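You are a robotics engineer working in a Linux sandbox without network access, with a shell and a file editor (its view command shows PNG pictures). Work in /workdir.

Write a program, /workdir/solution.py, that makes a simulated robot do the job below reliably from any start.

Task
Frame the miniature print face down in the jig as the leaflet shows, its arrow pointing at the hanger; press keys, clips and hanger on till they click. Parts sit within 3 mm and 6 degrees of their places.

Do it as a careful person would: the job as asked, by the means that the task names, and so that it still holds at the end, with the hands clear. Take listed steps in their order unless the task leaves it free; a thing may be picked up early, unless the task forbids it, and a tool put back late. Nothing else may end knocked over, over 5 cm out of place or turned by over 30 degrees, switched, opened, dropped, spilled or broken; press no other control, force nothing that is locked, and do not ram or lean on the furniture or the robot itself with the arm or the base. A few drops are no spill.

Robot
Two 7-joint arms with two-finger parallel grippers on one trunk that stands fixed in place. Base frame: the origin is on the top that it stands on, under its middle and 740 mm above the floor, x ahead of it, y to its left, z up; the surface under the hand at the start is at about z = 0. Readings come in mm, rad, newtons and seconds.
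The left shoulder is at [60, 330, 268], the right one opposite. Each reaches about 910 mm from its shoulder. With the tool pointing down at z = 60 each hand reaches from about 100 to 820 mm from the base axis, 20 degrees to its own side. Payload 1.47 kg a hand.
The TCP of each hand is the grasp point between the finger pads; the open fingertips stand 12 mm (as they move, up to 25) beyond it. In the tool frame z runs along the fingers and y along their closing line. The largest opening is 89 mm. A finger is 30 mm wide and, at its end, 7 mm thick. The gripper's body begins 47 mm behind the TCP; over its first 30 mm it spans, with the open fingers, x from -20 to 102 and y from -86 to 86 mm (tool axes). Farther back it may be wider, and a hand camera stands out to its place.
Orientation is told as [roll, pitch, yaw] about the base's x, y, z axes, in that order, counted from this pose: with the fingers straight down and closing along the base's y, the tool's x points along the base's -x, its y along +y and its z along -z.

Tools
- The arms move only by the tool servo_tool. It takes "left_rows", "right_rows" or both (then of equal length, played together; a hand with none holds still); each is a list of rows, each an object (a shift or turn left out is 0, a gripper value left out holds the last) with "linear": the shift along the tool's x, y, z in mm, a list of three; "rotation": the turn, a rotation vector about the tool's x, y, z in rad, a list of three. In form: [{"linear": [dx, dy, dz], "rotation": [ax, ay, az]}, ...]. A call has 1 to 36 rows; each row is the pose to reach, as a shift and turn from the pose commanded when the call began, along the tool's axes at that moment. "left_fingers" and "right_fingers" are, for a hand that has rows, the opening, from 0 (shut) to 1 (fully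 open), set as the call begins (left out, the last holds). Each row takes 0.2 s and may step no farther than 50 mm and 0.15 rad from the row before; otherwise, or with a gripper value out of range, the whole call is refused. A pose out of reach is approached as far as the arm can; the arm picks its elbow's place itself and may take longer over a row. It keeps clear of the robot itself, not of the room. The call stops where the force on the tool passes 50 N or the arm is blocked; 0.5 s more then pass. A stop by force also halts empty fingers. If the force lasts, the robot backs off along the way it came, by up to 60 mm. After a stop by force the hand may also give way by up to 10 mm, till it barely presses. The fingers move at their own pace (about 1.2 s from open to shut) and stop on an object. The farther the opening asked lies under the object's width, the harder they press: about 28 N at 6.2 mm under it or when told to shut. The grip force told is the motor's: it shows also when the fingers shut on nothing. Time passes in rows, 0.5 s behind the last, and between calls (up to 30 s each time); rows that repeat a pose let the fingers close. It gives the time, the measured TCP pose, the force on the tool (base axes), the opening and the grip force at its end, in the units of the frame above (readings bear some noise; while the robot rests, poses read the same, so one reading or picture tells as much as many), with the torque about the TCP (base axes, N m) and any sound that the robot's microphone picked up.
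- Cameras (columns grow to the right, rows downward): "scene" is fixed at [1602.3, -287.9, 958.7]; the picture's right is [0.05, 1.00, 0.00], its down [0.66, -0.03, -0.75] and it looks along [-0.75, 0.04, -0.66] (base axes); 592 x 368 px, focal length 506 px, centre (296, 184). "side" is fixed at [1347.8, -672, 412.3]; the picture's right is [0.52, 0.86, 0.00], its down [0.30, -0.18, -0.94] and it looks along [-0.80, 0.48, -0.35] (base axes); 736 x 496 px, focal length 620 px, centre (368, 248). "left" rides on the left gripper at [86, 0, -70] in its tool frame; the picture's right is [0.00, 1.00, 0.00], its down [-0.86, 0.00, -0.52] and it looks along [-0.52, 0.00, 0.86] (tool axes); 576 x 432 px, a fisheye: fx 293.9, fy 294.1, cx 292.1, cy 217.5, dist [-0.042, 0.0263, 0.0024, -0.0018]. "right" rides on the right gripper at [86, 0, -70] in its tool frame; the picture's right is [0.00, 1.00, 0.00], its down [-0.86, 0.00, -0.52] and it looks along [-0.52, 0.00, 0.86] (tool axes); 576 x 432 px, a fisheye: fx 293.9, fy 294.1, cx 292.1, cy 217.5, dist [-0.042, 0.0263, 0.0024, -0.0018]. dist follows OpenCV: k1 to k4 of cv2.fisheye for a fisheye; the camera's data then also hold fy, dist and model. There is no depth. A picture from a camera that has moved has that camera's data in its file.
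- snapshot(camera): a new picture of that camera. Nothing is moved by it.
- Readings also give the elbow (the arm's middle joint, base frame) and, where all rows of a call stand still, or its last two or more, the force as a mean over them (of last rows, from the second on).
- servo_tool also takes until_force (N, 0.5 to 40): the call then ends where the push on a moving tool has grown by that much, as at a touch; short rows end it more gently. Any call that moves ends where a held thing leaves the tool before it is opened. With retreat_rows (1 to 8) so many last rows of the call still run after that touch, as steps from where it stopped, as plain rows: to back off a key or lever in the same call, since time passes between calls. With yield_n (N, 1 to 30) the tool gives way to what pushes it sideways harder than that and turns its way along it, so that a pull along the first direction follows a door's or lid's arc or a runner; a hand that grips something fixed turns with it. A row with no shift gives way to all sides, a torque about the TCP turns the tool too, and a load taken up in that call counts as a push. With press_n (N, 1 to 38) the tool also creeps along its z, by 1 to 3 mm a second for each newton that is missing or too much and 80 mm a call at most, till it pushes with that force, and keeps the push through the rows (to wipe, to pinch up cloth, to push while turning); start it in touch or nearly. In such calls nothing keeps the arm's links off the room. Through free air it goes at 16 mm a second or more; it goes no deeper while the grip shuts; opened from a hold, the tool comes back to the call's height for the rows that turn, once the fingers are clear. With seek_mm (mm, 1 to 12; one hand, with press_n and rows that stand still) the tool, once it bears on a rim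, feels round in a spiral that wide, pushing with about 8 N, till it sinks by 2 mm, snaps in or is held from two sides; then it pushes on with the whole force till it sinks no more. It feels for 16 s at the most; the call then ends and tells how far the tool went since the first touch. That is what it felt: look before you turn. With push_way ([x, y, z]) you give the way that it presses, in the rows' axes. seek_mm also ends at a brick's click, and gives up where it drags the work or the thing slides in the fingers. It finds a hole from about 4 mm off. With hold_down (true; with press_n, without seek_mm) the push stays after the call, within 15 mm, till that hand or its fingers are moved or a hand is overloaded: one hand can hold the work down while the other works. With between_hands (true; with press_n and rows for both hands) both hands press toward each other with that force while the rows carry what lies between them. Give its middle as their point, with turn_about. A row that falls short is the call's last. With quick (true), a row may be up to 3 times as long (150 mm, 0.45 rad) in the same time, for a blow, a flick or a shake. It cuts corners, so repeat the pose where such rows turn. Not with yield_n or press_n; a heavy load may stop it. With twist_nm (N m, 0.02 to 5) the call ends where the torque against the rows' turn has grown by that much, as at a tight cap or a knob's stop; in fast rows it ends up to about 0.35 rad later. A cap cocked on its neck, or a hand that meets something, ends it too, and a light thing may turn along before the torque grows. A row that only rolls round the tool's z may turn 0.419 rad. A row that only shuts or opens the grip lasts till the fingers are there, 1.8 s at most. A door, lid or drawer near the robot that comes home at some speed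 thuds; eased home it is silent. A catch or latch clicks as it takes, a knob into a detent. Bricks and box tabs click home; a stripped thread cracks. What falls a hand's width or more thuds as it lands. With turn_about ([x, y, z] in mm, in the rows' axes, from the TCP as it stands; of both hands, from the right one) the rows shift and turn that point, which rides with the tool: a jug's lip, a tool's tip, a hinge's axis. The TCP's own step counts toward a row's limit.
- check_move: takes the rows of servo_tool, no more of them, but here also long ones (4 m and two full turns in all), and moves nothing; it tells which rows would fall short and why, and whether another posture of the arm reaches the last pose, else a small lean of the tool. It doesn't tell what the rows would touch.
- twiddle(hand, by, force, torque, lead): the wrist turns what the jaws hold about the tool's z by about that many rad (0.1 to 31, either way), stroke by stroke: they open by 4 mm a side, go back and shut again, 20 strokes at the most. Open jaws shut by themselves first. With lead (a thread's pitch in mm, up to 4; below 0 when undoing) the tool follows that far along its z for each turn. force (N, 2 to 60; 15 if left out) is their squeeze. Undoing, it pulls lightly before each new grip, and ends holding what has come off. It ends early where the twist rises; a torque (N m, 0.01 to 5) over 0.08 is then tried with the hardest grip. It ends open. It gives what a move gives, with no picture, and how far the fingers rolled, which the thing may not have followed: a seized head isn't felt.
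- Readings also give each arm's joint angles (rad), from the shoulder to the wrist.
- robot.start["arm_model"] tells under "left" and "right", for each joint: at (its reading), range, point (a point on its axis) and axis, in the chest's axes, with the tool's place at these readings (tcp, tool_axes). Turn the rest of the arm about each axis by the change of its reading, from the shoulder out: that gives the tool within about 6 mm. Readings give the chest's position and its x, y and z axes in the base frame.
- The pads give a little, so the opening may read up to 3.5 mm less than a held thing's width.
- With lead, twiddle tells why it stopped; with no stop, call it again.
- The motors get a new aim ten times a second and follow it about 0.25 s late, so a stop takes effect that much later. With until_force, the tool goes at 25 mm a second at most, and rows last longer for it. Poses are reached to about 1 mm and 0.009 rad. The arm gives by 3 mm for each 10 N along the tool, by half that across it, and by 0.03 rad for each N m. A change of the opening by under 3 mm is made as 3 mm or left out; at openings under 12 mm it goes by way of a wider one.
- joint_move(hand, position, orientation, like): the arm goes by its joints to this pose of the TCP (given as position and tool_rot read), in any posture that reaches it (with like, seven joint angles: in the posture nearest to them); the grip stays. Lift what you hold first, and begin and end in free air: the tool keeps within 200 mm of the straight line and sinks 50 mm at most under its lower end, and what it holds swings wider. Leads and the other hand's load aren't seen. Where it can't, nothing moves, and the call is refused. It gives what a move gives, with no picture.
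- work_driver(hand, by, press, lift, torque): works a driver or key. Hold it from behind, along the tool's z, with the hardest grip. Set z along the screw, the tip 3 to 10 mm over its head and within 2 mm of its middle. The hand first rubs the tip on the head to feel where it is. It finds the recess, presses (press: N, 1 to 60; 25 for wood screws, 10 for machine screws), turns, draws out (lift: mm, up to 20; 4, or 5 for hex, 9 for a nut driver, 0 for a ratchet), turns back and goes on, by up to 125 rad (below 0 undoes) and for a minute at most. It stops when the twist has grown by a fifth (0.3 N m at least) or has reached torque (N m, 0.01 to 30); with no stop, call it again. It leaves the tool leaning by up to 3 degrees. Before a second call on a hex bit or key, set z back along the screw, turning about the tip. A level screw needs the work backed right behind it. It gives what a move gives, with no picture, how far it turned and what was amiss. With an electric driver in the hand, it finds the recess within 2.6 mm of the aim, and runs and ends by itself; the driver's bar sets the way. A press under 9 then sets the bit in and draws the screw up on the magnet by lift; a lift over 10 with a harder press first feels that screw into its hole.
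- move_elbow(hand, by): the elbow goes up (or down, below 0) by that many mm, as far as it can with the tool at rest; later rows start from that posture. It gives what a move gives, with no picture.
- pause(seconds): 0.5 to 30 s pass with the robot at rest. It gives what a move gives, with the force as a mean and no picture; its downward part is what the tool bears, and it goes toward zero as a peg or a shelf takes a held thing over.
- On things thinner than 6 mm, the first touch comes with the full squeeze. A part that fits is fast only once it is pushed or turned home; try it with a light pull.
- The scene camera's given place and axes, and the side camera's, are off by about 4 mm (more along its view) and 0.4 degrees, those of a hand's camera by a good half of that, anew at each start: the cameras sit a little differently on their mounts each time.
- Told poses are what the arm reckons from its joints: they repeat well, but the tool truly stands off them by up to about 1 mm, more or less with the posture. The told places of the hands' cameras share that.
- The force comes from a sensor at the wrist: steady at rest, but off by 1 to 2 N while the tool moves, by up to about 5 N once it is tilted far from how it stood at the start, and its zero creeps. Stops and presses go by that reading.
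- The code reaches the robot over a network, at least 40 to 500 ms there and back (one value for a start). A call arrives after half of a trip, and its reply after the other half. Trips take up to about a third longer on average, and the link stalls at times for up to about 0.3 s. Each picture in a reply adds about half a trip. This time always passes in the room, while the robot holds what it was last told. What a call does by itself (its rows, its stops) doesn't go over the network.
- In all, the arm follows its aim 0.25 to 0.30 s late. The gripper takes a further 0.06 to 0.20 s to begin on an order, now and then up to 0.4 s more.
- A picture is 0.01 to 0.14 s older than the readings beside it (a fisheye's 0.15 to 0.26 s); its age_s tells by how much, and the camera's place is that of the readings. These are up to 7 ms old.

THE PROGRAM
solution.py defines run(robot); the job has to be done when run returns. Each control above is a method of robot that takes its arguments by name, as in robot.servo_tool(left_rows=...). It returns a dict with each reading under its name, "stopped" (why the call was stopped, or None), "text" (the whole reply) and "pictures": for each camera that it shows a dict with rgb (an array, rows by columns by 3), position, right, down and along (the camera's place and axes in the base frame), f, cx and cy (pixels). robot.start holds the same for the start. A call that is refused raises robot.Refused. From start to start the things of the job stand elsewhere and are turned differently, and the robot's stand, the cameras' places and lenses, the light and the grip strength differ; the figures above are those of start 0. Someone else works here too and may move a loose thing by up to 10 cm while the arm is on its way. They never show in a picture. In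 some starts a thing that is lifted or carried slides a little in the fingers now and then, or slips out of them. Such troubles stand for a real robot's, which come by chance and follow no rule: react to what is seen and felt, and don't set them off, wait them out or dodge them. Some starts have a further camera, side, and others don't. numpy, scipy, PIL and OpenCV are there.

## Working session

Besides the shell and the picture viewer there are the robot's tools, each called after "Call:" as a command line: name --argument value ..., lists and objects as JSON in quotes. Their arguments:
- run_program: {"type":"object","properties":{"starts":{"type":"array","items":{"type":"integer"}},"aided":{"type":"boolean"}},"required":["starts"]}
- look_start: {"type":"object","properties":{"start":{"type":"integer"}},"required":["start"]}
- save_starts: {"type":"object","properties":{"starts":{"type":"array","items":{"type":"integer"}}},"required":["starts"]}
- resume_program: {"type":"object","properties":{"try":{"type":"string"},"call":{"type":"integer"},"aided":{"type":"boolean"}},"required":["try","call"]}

Start 0 reads:
time_s: 0.0
left_position: [461.3, -36.1, 229.1]
left_tool_rot: [0.0, 0.0, 0.001]
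left_contact_force: [0.0, 0.0, 0.0]
left_moment: [0.0, 0.0, 0.0]
left_gripper_width: 88.8
left_finger_force: 0.0
left_joint angles: [0.607, 0.248, 0.148, 1.73, -0.04, 1.166, -2.374]
left_elbow: [156.0, 254.0, 539.0]
right_position: [399.5, -431.8, 283.7]
right_tool_rot: [0.0, 0.0, 0.0]
right_contact_force: [0.0, 0.0, 0.0]
right_moment: [0.0, 0.0, 0.0]
right_gripper_width: 88.8
right_finger_force: 0.1
right_joint angles: [-0.976, -0.51, 0.559, 2.279, 0.272, 1.314, 2.595]
right_elbow: [25.2, -227.9, 545.0]
chest position: [-0.1, 0.1, 268.0]
chest axes: [[1.0, 0.0004, 0.0], [-0.0004, 1.0, 0.0], [0.0, 0.0, 1.0]]
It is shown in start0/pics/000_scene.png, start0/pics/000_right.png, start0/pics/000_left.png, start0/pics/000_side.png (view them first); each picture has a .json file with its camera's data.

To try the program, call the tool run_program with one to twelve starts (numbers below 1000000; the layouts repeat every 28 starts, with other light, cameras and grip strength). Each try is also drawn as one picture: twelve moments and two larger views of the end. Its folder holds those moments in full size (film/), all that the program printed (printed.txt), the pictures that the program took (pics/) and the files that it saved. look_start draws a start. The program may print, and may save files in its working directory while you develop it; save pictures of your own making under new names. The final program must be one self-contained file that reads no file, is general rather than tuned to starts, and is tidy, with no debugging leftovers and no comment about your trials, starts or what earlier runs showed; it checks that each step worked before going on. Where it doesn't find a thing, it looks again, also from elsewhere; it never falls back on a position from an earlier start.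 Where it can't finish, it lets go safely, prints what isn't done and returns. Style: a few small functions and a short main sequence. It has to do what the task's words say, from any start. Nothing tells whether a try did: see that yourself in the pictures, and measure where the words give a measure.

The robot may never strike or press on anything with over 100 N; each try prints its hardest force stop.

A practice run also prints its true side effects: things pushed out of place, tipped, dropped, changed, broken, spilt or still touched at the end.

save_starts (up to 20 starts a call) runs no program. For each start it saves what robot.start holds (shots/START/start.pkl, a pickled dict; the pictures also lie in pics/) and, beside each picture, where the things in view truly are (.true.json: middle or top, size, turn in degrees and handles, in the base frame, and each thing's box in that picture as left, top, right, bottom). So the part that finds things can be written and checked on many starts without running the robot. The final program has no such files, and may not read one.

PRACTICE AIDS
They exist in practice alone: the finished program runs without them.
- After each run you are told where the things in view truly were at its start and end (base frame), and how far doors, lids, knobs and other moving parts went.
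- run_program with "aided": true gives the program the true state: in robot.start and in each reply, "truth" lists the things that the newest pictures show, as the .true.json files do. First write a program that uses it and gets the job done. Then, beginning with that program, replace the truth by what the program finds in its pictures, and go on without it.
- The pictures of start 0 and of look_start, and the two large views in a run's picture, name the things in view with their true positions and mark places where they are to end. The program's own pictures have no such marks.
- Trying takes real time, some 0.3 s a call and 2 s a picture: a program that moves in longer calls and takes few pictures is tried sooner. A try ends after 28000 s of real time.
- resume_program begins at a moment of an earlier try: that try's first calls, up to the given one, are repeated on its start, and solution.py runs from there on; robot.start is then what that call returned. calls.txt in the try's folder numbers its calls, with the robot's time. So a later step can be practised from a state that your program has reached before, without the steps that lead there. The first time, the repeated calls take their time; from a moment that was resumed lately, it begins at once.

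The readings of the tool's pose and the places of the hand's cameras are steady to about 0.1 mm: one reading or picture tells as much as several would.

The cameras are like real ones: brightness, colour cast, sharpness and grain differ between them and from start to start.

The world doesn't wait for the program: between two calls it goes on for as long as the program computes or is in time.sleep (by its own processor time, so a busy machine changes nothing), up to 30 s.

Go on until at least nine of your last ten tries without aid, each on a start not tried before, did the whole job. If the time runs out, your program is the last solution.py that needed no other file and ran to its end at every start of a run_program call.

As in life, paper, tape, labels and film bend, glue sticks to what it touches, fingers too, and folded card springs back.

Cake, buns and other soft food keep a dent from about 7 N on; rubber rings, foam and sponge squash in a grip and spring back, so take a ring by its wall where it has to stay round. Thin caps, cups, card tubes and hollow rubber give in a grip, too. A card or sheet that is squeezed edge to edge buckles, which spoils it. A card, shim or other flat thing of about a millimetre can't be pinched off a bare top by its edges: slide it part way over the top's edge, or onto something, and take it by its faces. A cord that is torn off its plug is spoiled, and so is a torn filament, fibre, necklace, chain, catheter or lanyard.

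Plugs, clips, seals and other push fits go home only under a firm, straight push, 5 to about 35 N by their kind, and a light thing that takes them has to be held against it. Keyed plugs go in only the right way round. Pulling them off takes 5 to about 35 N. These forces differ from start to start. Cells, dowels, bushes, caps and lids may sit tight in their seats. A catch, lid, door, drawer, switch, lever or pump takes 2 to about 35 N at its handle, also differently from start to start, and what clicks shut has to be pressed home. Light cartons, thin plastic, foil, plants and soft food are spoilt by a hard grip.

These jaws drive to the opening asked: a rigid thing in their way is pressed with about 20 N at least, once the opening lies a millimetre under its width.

```bash
cd /workdir; ls -laR . | head -60; cat start0/pics/*.json | head -150; nproc; free -g; python3 --version
```

```text
.:
total 16
drwxr-xr-x  4 agent agent 4096 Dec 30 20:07 .
drwxr-xr-x 22 root  root  4096 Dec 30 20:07 ..
drwxr-xr-x  2 agent agent 4096 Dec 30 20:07 pics
drwxr-xr-x  3 agent agent 4096 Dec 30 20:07 start0

./pics:
total 8
drwxr-xr-x 2 agent agent 4096 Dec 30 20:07 .
drwxr-xr-x 4 agent agent 4096 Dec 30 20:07 ..

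./start0:
total 12
drwxr-xr-x 3 agent agent 4096 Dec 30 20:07 .
drwxr-xr-x 4 agent agent 4096 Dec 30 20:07 ..
drwxr-xr-x 2 agent agent 4096 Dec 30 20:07 pics

./start0/pics:
total 1760
drwxr-xr-x 2 agent agent   4096 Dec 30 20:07 .
drwxr-xr-x 3 agent agent   4096 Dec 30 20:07 ..
-rw-r--r-- 1 agent agent    268 Jan  1  1970 000_left.json
-rw-r--r-- 1 agent agent 422275 Jan  1  1970 000_left.png
-rw-r--r-- 1 agent agent    268 Jan  1  1970 000_right.json
-rw-r--r-- 1 agent agent 444198 Jan  1  1970 000_right.png
-rw-r--r-- 1 agent agent    195 Jan  1  1970 000_scene.json
-rw-r--r-- 1 agent agent 337323 Jan  1  1970 000_scene.png
-rw-r--r-- 1 agent agent    196 Jan  1  1970 000_side.json
-rw-r--r-- 1 agent agent 563398 Jan  1  1970 000_side.png
{"position": [375.2, -36.4, 299.2], "right": [-0.0006, 1.0, 0.0007], "down": [0.8571, 0.0001, 0.5152], "along": [0.5152, 0.0009, -0.8571], "f": 293.9, "cx": 292.1, "cy": 217.5, "fy": 294.1, "dist": [-0.042, 0.0263, 0.0024, -0.0018], "model": "fisheye", "age_s": 0.211}{"position": [313.6, -432.8, 354.5], "right": [0.0007, 1.0, 0.0016], "down": [0.8571, -0.0014, 0.5151], "along": [0.5151, 0.001, -0.8571], "f": 293.9, "cx": 292.1, "cy": 217.5, "fy": 294.1, "dist": [-0.042, 0.0263, 0.0024, -0.0018], "model": "fisheye", "age_s": 0.222}{"position": [1602.3, -287.9, 958.7], "right": [0.0478, 0.9989, 0.0], "down": [0.6609, -0.0316, -0.7498], "along": [-0.749, 0.0359, -0.6616], "f": 505.5, "cx": 296.0, "cy": 184.0, "age_s": 0.077}{"position": [1347.8, -672.0, 412.3], "right": [0.5171, 0.8559, 0.0], "down": [0.2995, -0.1809, -0.9368], "along": [-0.8018, 0.4844, -0.3499], "f": 620.1, "cx": 368.0, "cy": 248.0, "age_s": 0.064}2
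               total        used        free      shared  buff/cache   available
Mem:               3           0           3           0           0           3
Swap:              0           0           0
Python 3.13.15
```

View /workdir/start0/pics/000_scene.png

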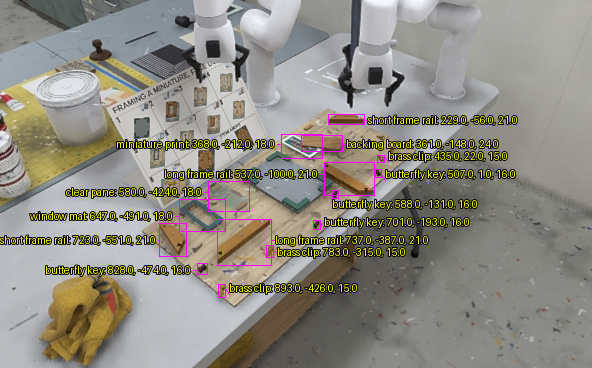

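View /workdir/start0/pics/000_right.png

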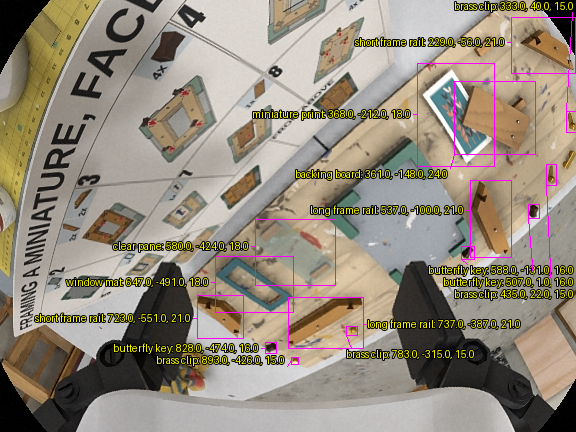

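View /workdir/start0/pics/000_left.png

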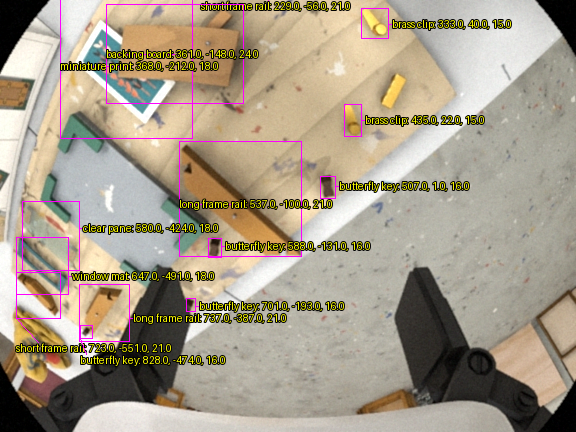

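View /workdir/start0/pics/000_side.png

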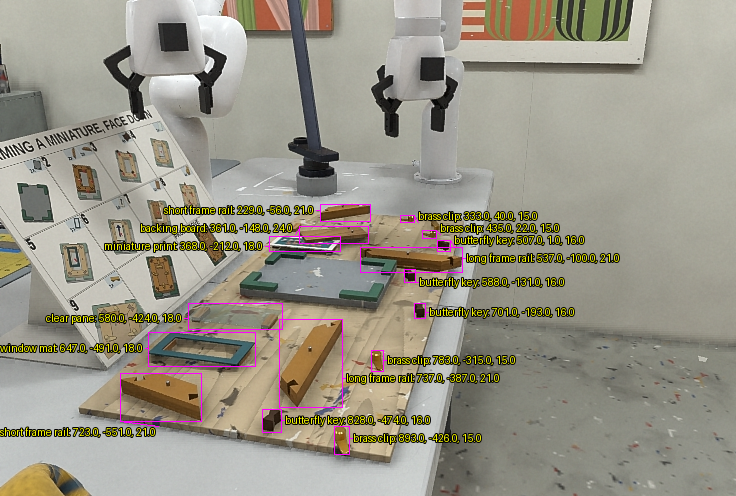

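Call:
save_starts --starts '[0,1,2,3,4,5,6,7,8,9,10,11,12,13]'

```text
shots/0: start.pkl, pics/000_scene.true.json, pics/000_right.true.json, pics/000_left.true.json, pics/000_side.true.json
shots/1: start.pkl, pics/000_scene.true.json, pics/000_right.true.json, pics/000_left.true.json, pics/000_side.true.json
shots/2: start.pkl, pics/000_scene.true.json, pics/000_right.true.json, pics/000_left.true.json, pics/000_side.true.json
shots/3: start.pkl, pics/000_scene.true.json, pics/000_right.true.json, pics/000_left.true.json, pics/000_side.true.json
shots/4: start.pkl, pics/000_scene.true.json, pics/000_right.true.json, pics/000_left.true.json, pics/000_side.true.json
shots/5: start.pkl, pics/000_scene.true.json, pics/000_right.true.json, pics/000_left.true.json, pics/000_side.true.json
shots/6: start.pkl, pics/000_scene.true.json, pics/000_right.true.json, pics/000_left.true.json, pics/000_side.true.json
shots/7: start.pkl, pics/000_scene.true.json, pics/000_right.true.json, pics/000_left.true.json, pics/000_side.true.json
shots/8: start.pkl, pics/000_scene.true.json, pics/000_right.true.json, pics/000_left.true.json, pics/000_side.true.json
shots/9: start.pkl, pics/000_scene.true.json, pics/000_right.true.json, pics/000_left.true.json, pics/000_side.true.json
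shots/10: start.pkl, pics/000_scene.true.json, pics/000_right.true.json, pics/000_left.true.json, pics/000_side.true.json
shots/11: start.pkl, pics/000_scene.true.json, pics/000_right.true.json, pics/000_left.true.json, pics/000_side.true.json
shots/12: start.pkl, pics/000_scene.true.json, pics/000_right.true.json, pics/000_left.true.json, pics/000_side.true.json
shots/13: start.pkl, pics/000_scene.true.json, pics/000_right.true.json, pics/000_left.true.json, pics/000_side.true.json
```

```bash
cd /workdir; ls -R shots/0; cat shots/0/pics/000_scene.true.json; echo; python3 -c "
import pickle
s=pickle.load(open('shots/0/start.pkl','rb'))
for k,v in s.items():
    if k=='pictures':
        for c,p in v.items(): print(c,{a:(b if a!='rgb' else b.shape) for a,b in p.items()})
    else: print(k,':',v)
"; pip list 2>/dev/null
```

```text
shots/0:
pics
start.pkl

shots/0/pics:
000_left.json
000_left.png
000_left.true.json
000_right.json
000_right.png
000_right.true.json
000_scene.json
000_scene.png
000_scene.true.json
000_side.json
000_side.png
000_side.true.json
{"time_s": 0.0, "things": [{"name": "short frame rail", "centre": [723.0, -551.0, 21.0], "size": [116.0, 35.0, 24.0], "yaw": 32.0, "tilt": 0, "foot_top_z": [9.0, 33.0], "box": [159, 223, 186, 256]}, {"name": "long frame rail", "centre": [737.0, -387.0, 21.0], "size": [181.0, 35.0, 24.0], "yaw": 135.0, "tilt": 0, "foot_top_z": [9.0, 33.0], "box": [217, 219, 271, 265]}, {"name": "short frame rail", "centre": [229.0, -56.0, 21.0], "size": [116.0, 35.0, 24.0], "yaw": 86.0, "tilt": 0, "foot_top_z": [9.0, 33.0], "box": [328, 114, 364, 124]}, {"name": "long frame rail", "centre": [537.0, -100.0, 21.0], "size": [181.0, 35.0, 24.0], "yaw": -137.0, "tilt": 0, "foot_top_z": [9.0, 33.0], "box": [324, 162, 374, 195]}, {"name": "clear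 pane", "centre": [580.0, -424.0, 18.0], "size": [55.0, 120.0, 2.0], "yaw": 135.0, "tilt": 0, "foot_top_z": [17.0, 19.0], "box": [208, 181, 249, 211]}, {"name": "window mat", "centre": [647.0, -491.0, 18.0], "size": [55.0, 120.0, 2.0], "yaw": 135.0, "tilt": 0, "foot_top_z": [17.0, 19.0], "box": [179, 199, 225, 231]}, {"name": "miniature print", "centre": [368.0, -212.0, 18.0], "size": [55.0, 120.0, 2.0], "yaw": 135.0, "tilt": 1, "foot_top_z": [17.0, 20.0], "box": [281, 134, 322, 158]}, {"name": "backing board", "centre": [361.0, -148.0, 24.0], "size": [55.0, 120.0, 12.0], "yaw": -12.0, "tilt": 1, "foot_top_z": [17.0, 32.0], "box": [301, 135, 342, 151]}, {"name": "butterfly key", "centre": [588.0, -131.0, 16.0], "size": [22.0, 22.0, 14.0], "yaw": 119.0, "tilt": 0, "foot_top_z": [9.0, 23.0], "box": [332, 190, 338, 198]}, {"name": "butterfly key", "centre": [828.0, -474.0, 16.0], "size": [22.0, 22.0, 14.0], "yaw": -94.0, "tilt": 0, "foot_top_z": [9.0, 23.0], "box": [197, 263, 207, 274]}, {"name": "butterfly key", "centre": [701.0, -193.0, 16.0], "size": [22.0, 22.0, 14.0], "yaw": -72.0, "tilt": 0, "foot_top_z": [9.0, 23.0], "box": [313, 220, 320, 229]}, {"name": "butterfly key", "centre": [507.0, 1.0, 16.0], "size": [22.0, 22.0, 14.0], "yaw": 148.0, "tilt": 0, "foot_top_z": [9.0, 23.0], "box": [375, 169, 381, 177]}, {"name": "brass clip", "centre": [783.0, -315.0, 15.0], "size": [12.0, 31.0, 12.0], "yaw": -110.0, "tilt": 0, "foot_top_z": [9.0, 21.0], "box": [266, 245, 273, 257]}, {"name": "brass clip", "centre": [893.0, -426.0, 15.0], "size": [12.0, 31.0, 12.0], "yaw": -105.0, "tilt": 0, "foot_top_z": [9.0, 21.0], "box": [218, 284, 225, 297]}, {"name": "brass clip", "centre": [333.0, 40.0, 15.0], "size": [12.0, 31.0, 12.0], "yaw": 127.0, "tilt": 0, "foot_top_z": [9.0, 21.0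]}, {"name": "brass clip", "centre": [435.0, 22.0, 15.0], "size": [12.0, 31.0, 12.0], "yaw": 108.0, "tilt": 0, "foot_top_z": [9.0, 21.0], "box": [377, 155, 384, 162]}]}
stopped : None
text : time_s: 0.0
left_position: [461.3, -36.1, 229.1]
left_tool_rot: [0.0, 0.0, 0.001]
left_contact_force: [0.0, 0.0, 0.0]
left_moment: [0.0, 0.0, 0.0]
left_gripper_width: 88.8
left_finger_force: 0.0
left_joint angles: [0.607, 0.248, 0.148, 1.73, -0.04, 1.166, -2.374]
left_elbow: [156.0, 254.0, 539.0]
right_position: [399.5, -431.8, 283.7]
right_tool_rot: [0.0, 0.0, 0.0]
right_contact_force: [0.0, 0.0, 0.0]
right_moment: [0.0, 0.0, 0.0]
right_gripper_width: 88.8
right_finger_force: 0.1
right_joint angles: [-0.976, -0.51, 0.559, 2.279, 0.272, 1.314, 2.595]
right_elbow: [25.2, -227.9, 545.0]
chest position: [-0.1, 0.1, 268.0]
chest axes: [[1.0, 0.0004, 0.0], [-0.0004, 1.0, 0.0], [0.0, 0.0, 1.0]]
time_s : 0.0
left_position : [461.3, -36.1, 229.1]
left_tool_rot : [0.0, 0.0, 0.001]
left_contact_force : [0.0, 0.0, 0.0]
left_moment : [0.0, 0.0, 0.0]
left_gripper_width : 88.8
left_finger_force : 0.0
left_joint angles : [0.607, 0.248, 0.148, 1.73, -0.04, 1.166, -2.374]
left_elbow : [156.0, 254.0, 539.0]
right_position : [399.5, -431.8, 283.7]
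right_tool_rot : [0.0, 0.0, 0.0]
right_contact_force : [0.0, 0.0, 0.0]
right_moment : [0.0, 0.0, 0.0]
right_gripper_width : 88.8
right_finger_force : 0.1
right_joint angles : [-0.976, -0.51, 0.559, 2.279, 0.272, 1.314, 2.595]
right_elbow : [25.2, -227.9, 545.0]
chest position : [-0.1, 0.1, 268.0]
chest axes : [[1.0, 0.0004, 0.0], [-0.0004, 1.0, 0.0], [0.0, 0.0, 1.0]]
scene {'position': array([1602.3, -287.9,  958.7]), 'right': array([0.0478, 0.9989, 0.    ]), 'down': array([ 0.6609, -0.0316, -0.7498]), 'along': array([-0.749 ,  0.0359, -0.6616]), 'f': 505.5, 'cx': 296.0, 'cy': 184.0, 'age_s': 0.077, 'rgb': (368, 592, 3)}
right {'position': array([ 313.6, -432.8,  354.5]), 'right': array([7.0e-04, 1.0e+00, 1.6e-03]), 'down': array([ 0.8571, -0.0014,  0.5151]), 'along': array([ 0.5151,  0.001 , -0.8571]), 'f': 293.9, 'cx': 292.1, 'cy': 217.5, 'fy': 294.1, 'dist': array([-0.042 ,  0.0263,  0.0024, -0.0018]), 'model': 'fisheye', 'age_s': 0.222, 'rgb': (432, 576, 3)}
left {'position': array([375.2, -36.4, 299.2]), 'right': array([-6.e-04,  1.e+00,  7.e-04]), 'down': array([8.571e-01, 1.000e-04, 5.152e-01]), 'along': array([ 0.5152,  0.0009, -0.8571]), 'f': 293.9, 'cx': 292.1, 'cy': 217.5, 'fy': 294.1, 'dist': array([-0.042 ,  0.0263,  0.0024, -0.0018]), 'model': 'fisheye', 'age_s': 0.211, 'rgb': (432, 576, 3)}
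side {'position': array([1347.8, -672. ,  412.3]), 'right': array([0.5171, 0.8559, 0.    ]), 'down': array([ 0.2995, -0.1809, -0.9368]), 'along': array([-0.8018,  0.4844, -0.3499]), 'f': 620.1, 'cx': 368.0, 'cy': 248.0, 'age_s': 0.064, 'rgb': (496, 736, 3)}
arm_model : {'left': {'at': [0.60737, 0.24766, 0.14835, 1.73014, -0.03944, 1.16658, -2.37417], 'range': [[-3.05433, 3.05433], [-2.02458, 2.05949], [-3.05433, 3.05433], [-0.05236, 3.15905], [-3.05433, 3.05433], [-1.65806, 3.10669], [-3.05433, 3.05433]], 'point': [[60.0, 330.0, 0.0], [60.0, 330.0, 0.0], [119.0, 289.0, 284.1], [155.9, 253.9, 271.4], [406.7, 16.5, 207.9], [406.7, 16.5, 207.9], [461.4, -36.3, 110.9]], 'axis': [[0.0, 0.0, -1.0], [0.5708, 0.8211, 0.0], [-0.2012, 0.1399, -0.9695], [0.6822, 0.7303, -0.0362], [-0.6621, 0.638, 0.3932], [0.6939, 0.7201, 0.0], [-0.0001, 0.0, 1.0]], 'slides': [False, False, False, False, False, False, False], 'tcp': [461.4, -36.3, -38.9], 'tool_axes': [[-1.0, -0.0006, -0.0001], [-0.0006, 1.0, 0.0], [0.0001, 0.0, -1.0]]}, 'right': {'at': [-0.97651, -0.51033, 0.55851, 2.2801, 0.27157, 1.31441, 2.59478], 'range': [[-3.05433, 3.05433], [-2.02458, 2.05949], [-3.05433, 3.05433], [-0.05236, 3.15905], [-3.05433, 3.05433], [-1.65806, 3.10669], [-3.05433, 3.05433]], 'point': [[60.0, -330.0, 0.0], [60.0, -330.0, 0.0], [-20.1, -211.4, 255.7], [24.7, -228.0, 277.5], [334.5, -392.7, 262.7], [334.5, -392.7, 262.7], [399.4, -432.2, 165.6]], 'axis': [[0.0, 0.0, 1.0], [0.8285, 0.5599, 0.0], [-0.2735, 0.4047, 0.8726], [0.4437, 0.858, -0.2589], [0.8257, -0.5036, -0.254], [0.5209, 0.8536, 0.0007], [0.0, 0.0008, -1.0]], 'slides': [False, False, False, False, False, False, False], 'tcp': [399.3, -432.1, 15.8], 'tool_axes': [[-1.0, 0.001, 0.0], [0.001, 1.0, 0.0008], [0.0, 0.0008, -1.0]]}}
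```

Call:
save_starts --starts '[14,15,16,17,18,19,20,21,22,23,24,25,26,27]'

```text
shots/14: start.pkl, pics/000_scene.true.json, pics/000_right.true.json, pics/000_left.true.json, pics/000_side.true.json
shots/15: start.pkl, pics/000_scene.true.json, pics/000_right.true.json, pics/000_left.true.json, pics/000_side.true.json
shots/16: start.pkl, pics/000_scene.true.json, pics/000_right.true.json, pics/000_left.true.json, pics/000_side.true.json
shots/17: start.pkl, pics/000_scene.true.json, pics/000_right.true.json, pics/000_left.true.json, pics/000_side.true.json
shots/18: start.pkl, pics/000_scene.true.json, pics/000_right.true.json, pics/000_left.true.json, pics/000_side.true.json
shots/19: start.pkl, pics/000_scene.true.json, pics/000_right.true.json, pics/000_left.true.json, pics/000_side.true.json
shots/20: start.pkl, pics/000_scene.true.json, pics/000_right.true.json, pics/000_left.true.json, pics/000_side.true.json
shots/21: start.pkl, pics/000_scene.true.json, pics/000_right.true.json, pics/000_left.true.json, pics/000_side.true.json
shots/22: start.pkl, pics/000_scene.true.json, pics/000_right.true.json, pics/000_left.true.json, pics/000_side.true.json
shots/23: start.pkl, pics/000_scene.true.json, pics/000_right.true.json, pics/000_left.true.json, pics/000_side.true.json
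shots/24: start.pkl, pics/000_scene.true.json, pics/000_right.true.json, pics/000_left.true.json, pics/000_side.true.json
shots/25: start.pkl, pics/000_scene.true.json, pics/000_right.true.json, pics/000_left.true.json, pics/000_side.true.json
shots/26: start.pkl, pics/000_scene.true.json, pics/000_right.true.json, pics/000_left.true.json, pics/000_side.true.json
shots/27: start.pkl, pics/000_scene.true.json, pics/000_right.true.json, pics/000_left.true.json, pics/000_side.true.json
```

```bash
cd /workdir; python3 -c "
import numpy, scipy, cv2, PIL; print(numpy.__version__, scipy.__version__, cv2.__version__, PIL.__version__)
"; python3 -c "import matplotlib" ; python3 -c "import torch"; python3 -c "import sklearn"; which gcc g++ cc
python3 - <<'E'
from PIL import Image
im=Image.open('shots/0/pics/000_side.png'); im.crop((0,80,480,480)).resize((1440,1200),Image.LANCZOS).save('/tmp/a.png')
im=Image.open('shots/0/pics/000_right.png'); im.resize((1440,1080),Image.LANCZOS).save('/tmp/b.png')
E
```

```text
2.3.5 1.16.1 4.12.0 12.3.0Traceback (most recent call last):
  File "<string>", line 1, in <module>
    import matplotlib
ModuleNotFoundError: No module named 'matplotlib'
Traceback (most recent call last):
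  File "<string>", line 1, in <module>
    import torch
ModuleNotFoundError: No module named 'torch'
Traceback (most recent call last):
  File "<string>", line 1, in <module>
    import sklearn
ModuleNotFoundError: No module named 'sklearn'
which: no gcc in (/usr/local/sbin:/usr/local/bin:/usr/sbin:/usr/bin:/sbin:/bin)
which: no g++ in (/usr/local/sbin:/usr/local/bin:/usr/sbin:/usr/bin:/sbin:/bin)
which: no cc in (/usr/local/sbin:/usr/local/bin:/usr/sbin:/usr/bin:/sbin:/bin)
```

View /tmp/a.png

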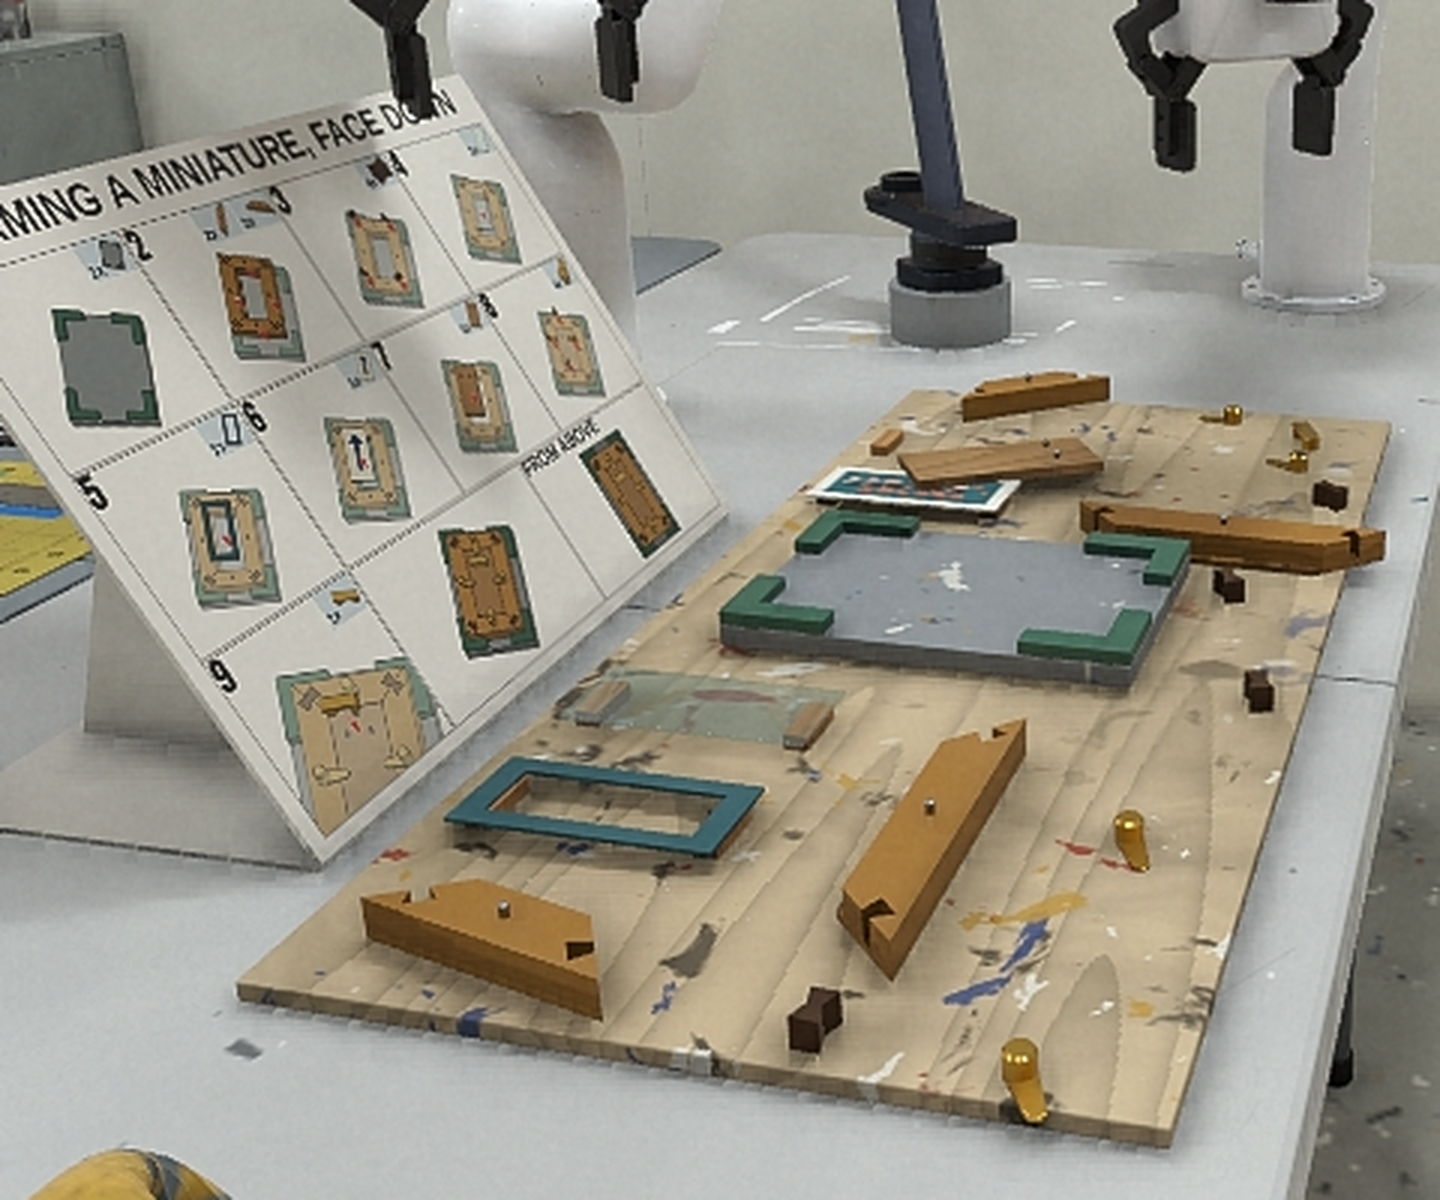

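View /tmp/b.png

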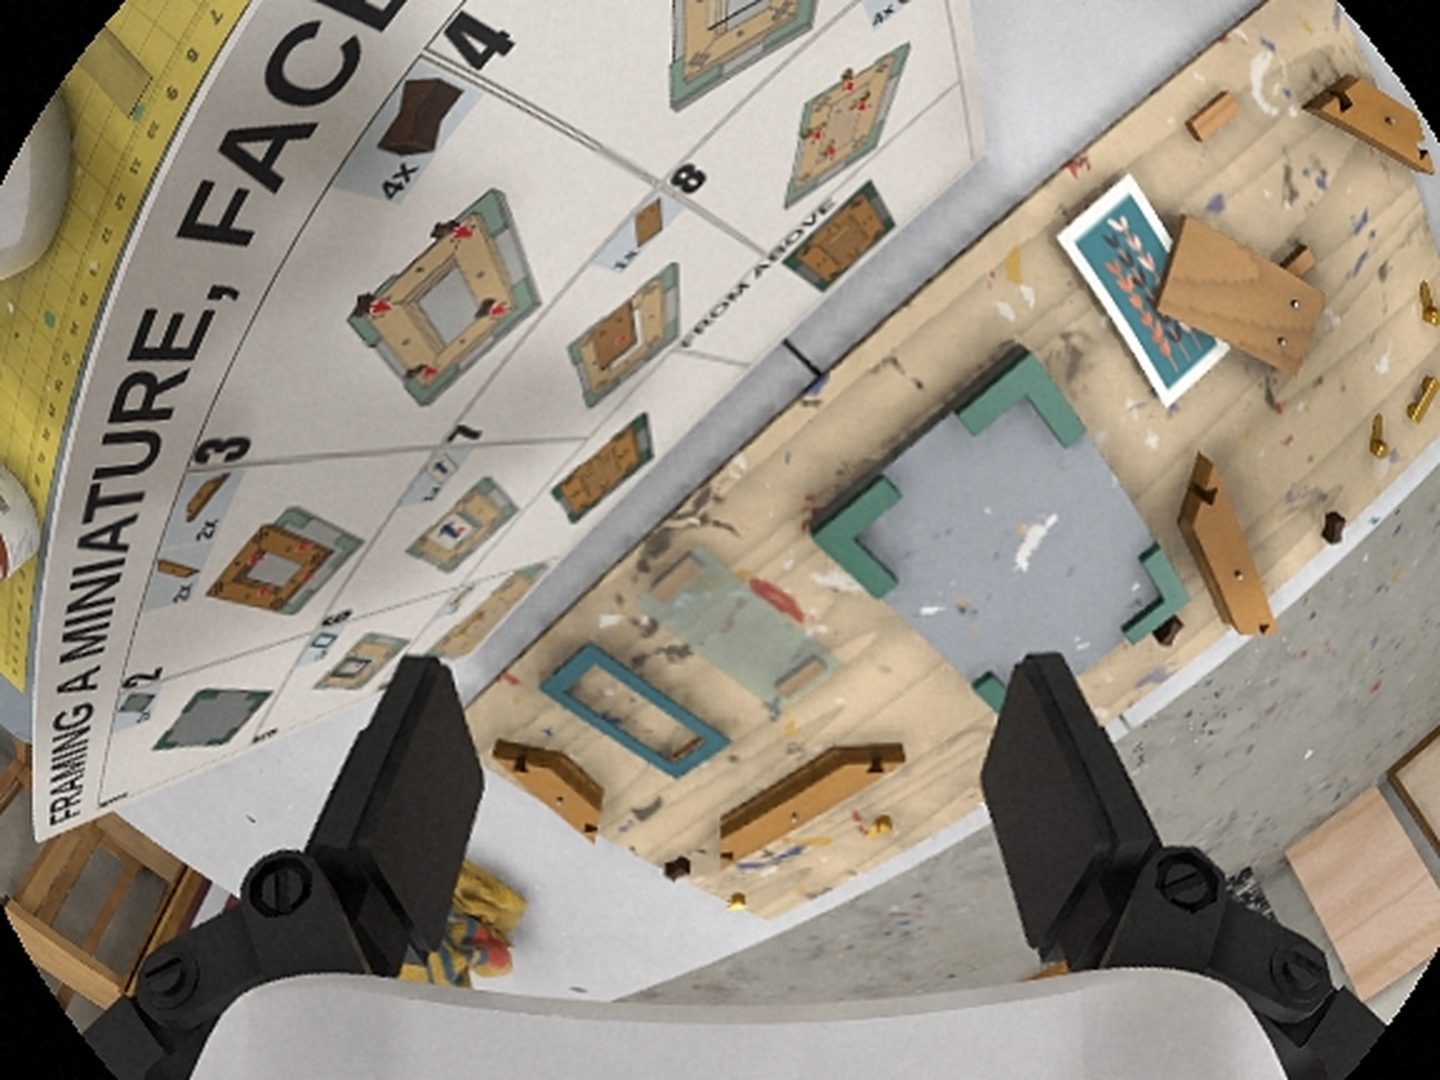

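```bash
cd /workdir; python3 - <<'E'
from PIL import Image, ImageDraw
import os
for k in range(0,28,7):
    W=Image.new('RGB',(592*3,368*3))
    for i in range(7):
        im=Image.open(f'shots/{k+i}/pics/000_scene.png').convert('RGB')
        ImageDraw.Draw(im).text((5,5),str(k+i),fill=(255,0,0))
        W.paste(im,((i%3)*592,(i//3)*368))
    W.save(f'/tmp/m{k}.png')
E
python3 - <<'E'
import pickle,json,glob
for s in range(28):
    d=pickle.load(open(f'/workdir/shots/{s}/start.pkl','rb'))
    print(s,list(d['pictures']),d['left_position'],d['left_tool_rot'],d['right_position'],d['right_tool_rot'],d['pictures']['scene']['position'],d['pictures']['scene']['f'],d['chest position'])
E
```

```text
0 ['scene', 'right', 'left', 'side'] [461.3, -36.1, 229.1] [0.0, 0.0, 0.001] [399.5, -431.8, 283.7] [0.0, 0.0, 0.0] [1602.3 -287.9  958.7] 505.5 [-0.1, 0.1, 268.0]
1 ['scene', 'right', 'left', 'side'] [462.8, -0.6, 318.9] [-0.002, 0.0, 0.002] [407.2, -345.1, 258.6] [-0.004, -0.003, -0.003] [1233.  -325.5  805.3] 496.7 [0.1, 0.1, 267.9]
2 ['scene', 'right', 'left', 'side'] [461.9, 0.8, 319.0] [0.002, 0.002, 0.003] [374.3, -488.8, 350.6] [0.0, 0.0, -0.002] [1336.  -443.8  709.7] 436.1 [-0.1, -0.2, 267.9]
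3 ['scene', 'right', 'left', 'side'] [461.4, 36.1, 229.3] [0.0, 0.0, 0.0] [411.2, -412.9, 349.2] [0.0, 0.0, 0.0] [1177.2 -246.6  932.2] 386.5 [-0.0, -0.2, 267.8]
4 ['scene', 'right', 'left', 'side'] [460.2, -49.8, 229.3] [0.0, 0.0, 0.002] [416.9, -486.6, 301.8] [0.0, -0.002, 0.0] [1219.8 -453.   799.8] 473.1 [0.1, -0.1, 267.9]
5 ['scene', 'right', 'left', 'side'] [462.9, -12.0, 293.9] [0.0, -0.002, 0.0] [408.4, -494.9, 283.0] [0.0, -0.001, -0.003] [1406.1 -384.9  668.8] 505.5 [0.1, -0.3, 268.0]
6 ['scene', 'right', 'left', 'side'] [509.1, -6.4, 268.9] [0.0, 0.0, 0.0] [419.6, -439.2, 278.3] [0.0, 0.0, 0.002] [1364.5 -359.8  636.7] 458.0 [-0.1, -0.1, 268.0]
7 ['scene', 'right', 'left', 'side'] [459.7, -50.1, 228.2] [0.0, 0.002, 0.002] [388.2, -510.3, 328.9] [0.0, -0.002, 0.002] [1191.6 -519.5  777.6] 403.8 [0.1, -0.1, 267.9]
8 ['scene', 'right', 'left', 'side'] [532.5, 2.2, 295.6] [0.0, 0.0, 0.0] [228.3, -694.0, 297.4] [0.0, 0.0, -0.002] [1553.3 -334.6  950.8] 505.5 [-0.0, 0.2, 267.7]
9 ['scene', 'right', 'left', 'side'] [460.2, -44.6, 229.2] [0.0, 0.0, 0.0] [338.5, -316.0, 348.2] [0.0, 0.002, 0.002] [1282.2 -473.9  756.3] 429.3 [0.0, -0.0, 267.7]
10 ['scene', 'right', 'left', 'side'] [389.4, -39.5, 311.9] [0.0, 0.0, 0.0] [430.9, -450.1, 339.2] [0.0, 0.0, 0.002] [1244.3 -171.5  796.9] 415.3 [-0.1, 0.1, 268.3]
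11 ['scene', 'right', 'left', 'side'] [462.6, -21.2, 288.7] [0.0, -0.002, 0.0] [457.8, -448.0, 320.5] [0.0, 0.0, 0.002] [1271.4 -393.4  765. ] 501.4 [0.1, -0.0, 268.0]
12 ['scene', 'right', 'left', 'side'] [459.5, 55.8, 229.0] [0.0, 0.0, 0.002] [341.1, -313.2, 353.2] [0.0, 0.0, 0.0] [1279.5 -426.8  773.2] 437.0 [-0.0, -0.1, 267.9]
13 ['scene', 'right', 'left', 'side'] [462.9, 22.8, 262.6] [0.0, -0.002, 0.004] [412.3, -371.7, 252.6] [0.002, -0.003, 0.0] [1207.2 -535.6  791. ] 404.8 [0.0, 0.1, 268.0]
14 ['scene', 'right', 'left', 'side'] [458.0, -61.8, 229.0] [0.0, 0.0, 0.0] [382.5, -513.9, 308.8] [0.0, 0.0, 0.002] [1129.7 -550.6  793.7] 434.9 [-0.1, -0.0, 268.0]
15 ['scene', 'right', 'left', 'side'] [388.9, -46.9, 322.3] [0.0, 0.0, 0.002] [353.5, -440.4, 326.0] [0.0, 0.0, 0.002] [1365.  -289.6  634.3] 470.5 [-0.1, 0.2, 267.9]
16 ['scene', 'right', 'left', 'side'] [560.3, 29.7, 270.1] [0.0, 0.0, 0.0] [386.2, -368.4, 279.4] [0.0, 0.0, 0.0] [1423.5 -357.3  629.2] 484.3 [-0.1, -0.2, 267.9]
17 ['scene', 'right', 'left', 'side'] [462.4, 11.0, 259.7] [0.0, 0.0, 0.0] [419.3, -510.3, 325.7] [0.002, 0.002, 0.0] [1202.  -205.3  871.3] 450.8 [0.0, -0.1, 268.1]
18 ['scene', 'right', 'left', 'side'] [522.1, 6.0, 290.3] [0.0, 0.0, 0.002] [340.4, -480.4, 359.2] [0.0, 0.0, 0.002] [1298.7 -306.4  657.5] 440.6 [0.1, -0.2, 267.9]
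19 ['scene', 'right', 'left', 'side'] [462.9, -23.4, 286.6] [-0.002, 0.0, 0.002] [334.6, -319.6, 353.5] [0.0, 0.0, 0.002] [1289.6 -596.2  636.3] 413.3 [0.0, 0.2, 267.9]
20 ['scene', 'right', 'left', 'side'] [460.9, -42.8, 229.3] [0.0, 0.0, 0.002] [410.9, -500.2, 254.9] [0.0, 0.0, 0.001] [1165.  -428.3  836.8] 450.0 [-0.1, 0.0, 267.9]
21 ['scene', 'right', 'left', 'side'] [390.0, 35.2, 328.0] [0.0, 0.0, 0.0] [464.3, -436.7, 307.8] [0.0, 0.0, 0.0] [1210.1 -203.5  859.8] 459.6 [-0.3, -0.0, 268.0]
22 ['scene', 'right', 'left', 'side'] [462.0, 22.7, 256.9] [0.0, 0.0, 0.0] [415.5, -335.4, 273.3] [0.0, -0.004, 0.0] [1262.5 -155.9  820.9] 481.1 [-0.1, 0.0, 268.1]
23 ['scene', 'right', 'left', 'side'] [389.4, -40.0, 295.1] [0.0, 0.0, 0.0] [359.8, -394.8, 327.6] [0.0, 0.0, 0.0] [562.1 394.6 886.7] 416.6 [-0.0, 0.0, 267.8]
24 ['scene', 'right', 'left', 'side'] [462.0, -13.7, 296.8] [0.0, 0.0, 0.0] [432.8, -473.0, 255.0] [-0.002, 0.0, 0.0] [1282.8 -244.2  801.8] 477.4 [0.0, 0.0, 267.8]
25 ['scene', 'right', 'left', 'side'] [462.9, -1.3, 348.1] [0.0, 0.0, 0.0] [343.9, -467.2, 359.2] [0.0, 0.002, -0.002] [1553.  -104.1  933.9] 505.5 [-0.0, -0.1, 268.0]
26 ['scene', 'right', 'left', 'side'] [462.1, 13.3, 356.0] [0.0, 0.0, 0.0] [431.5, -365.5, 281.0] [-0.002, -0.002, 0.0] [1134.3 -458.4  844.9] 428.4 [0.0, -0.0, 267.9]
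27 ['scene', 'right', 'left', 'side'] [460.3, -47.4, 256.6] [0.0, 0.0, 0.0] [379.7, -442.2, 340.9] [0.0, 0.0, 0.0] [1060.2 -413.6  903.3] 426.5 [-0.1, 0.1, 268.2]
```

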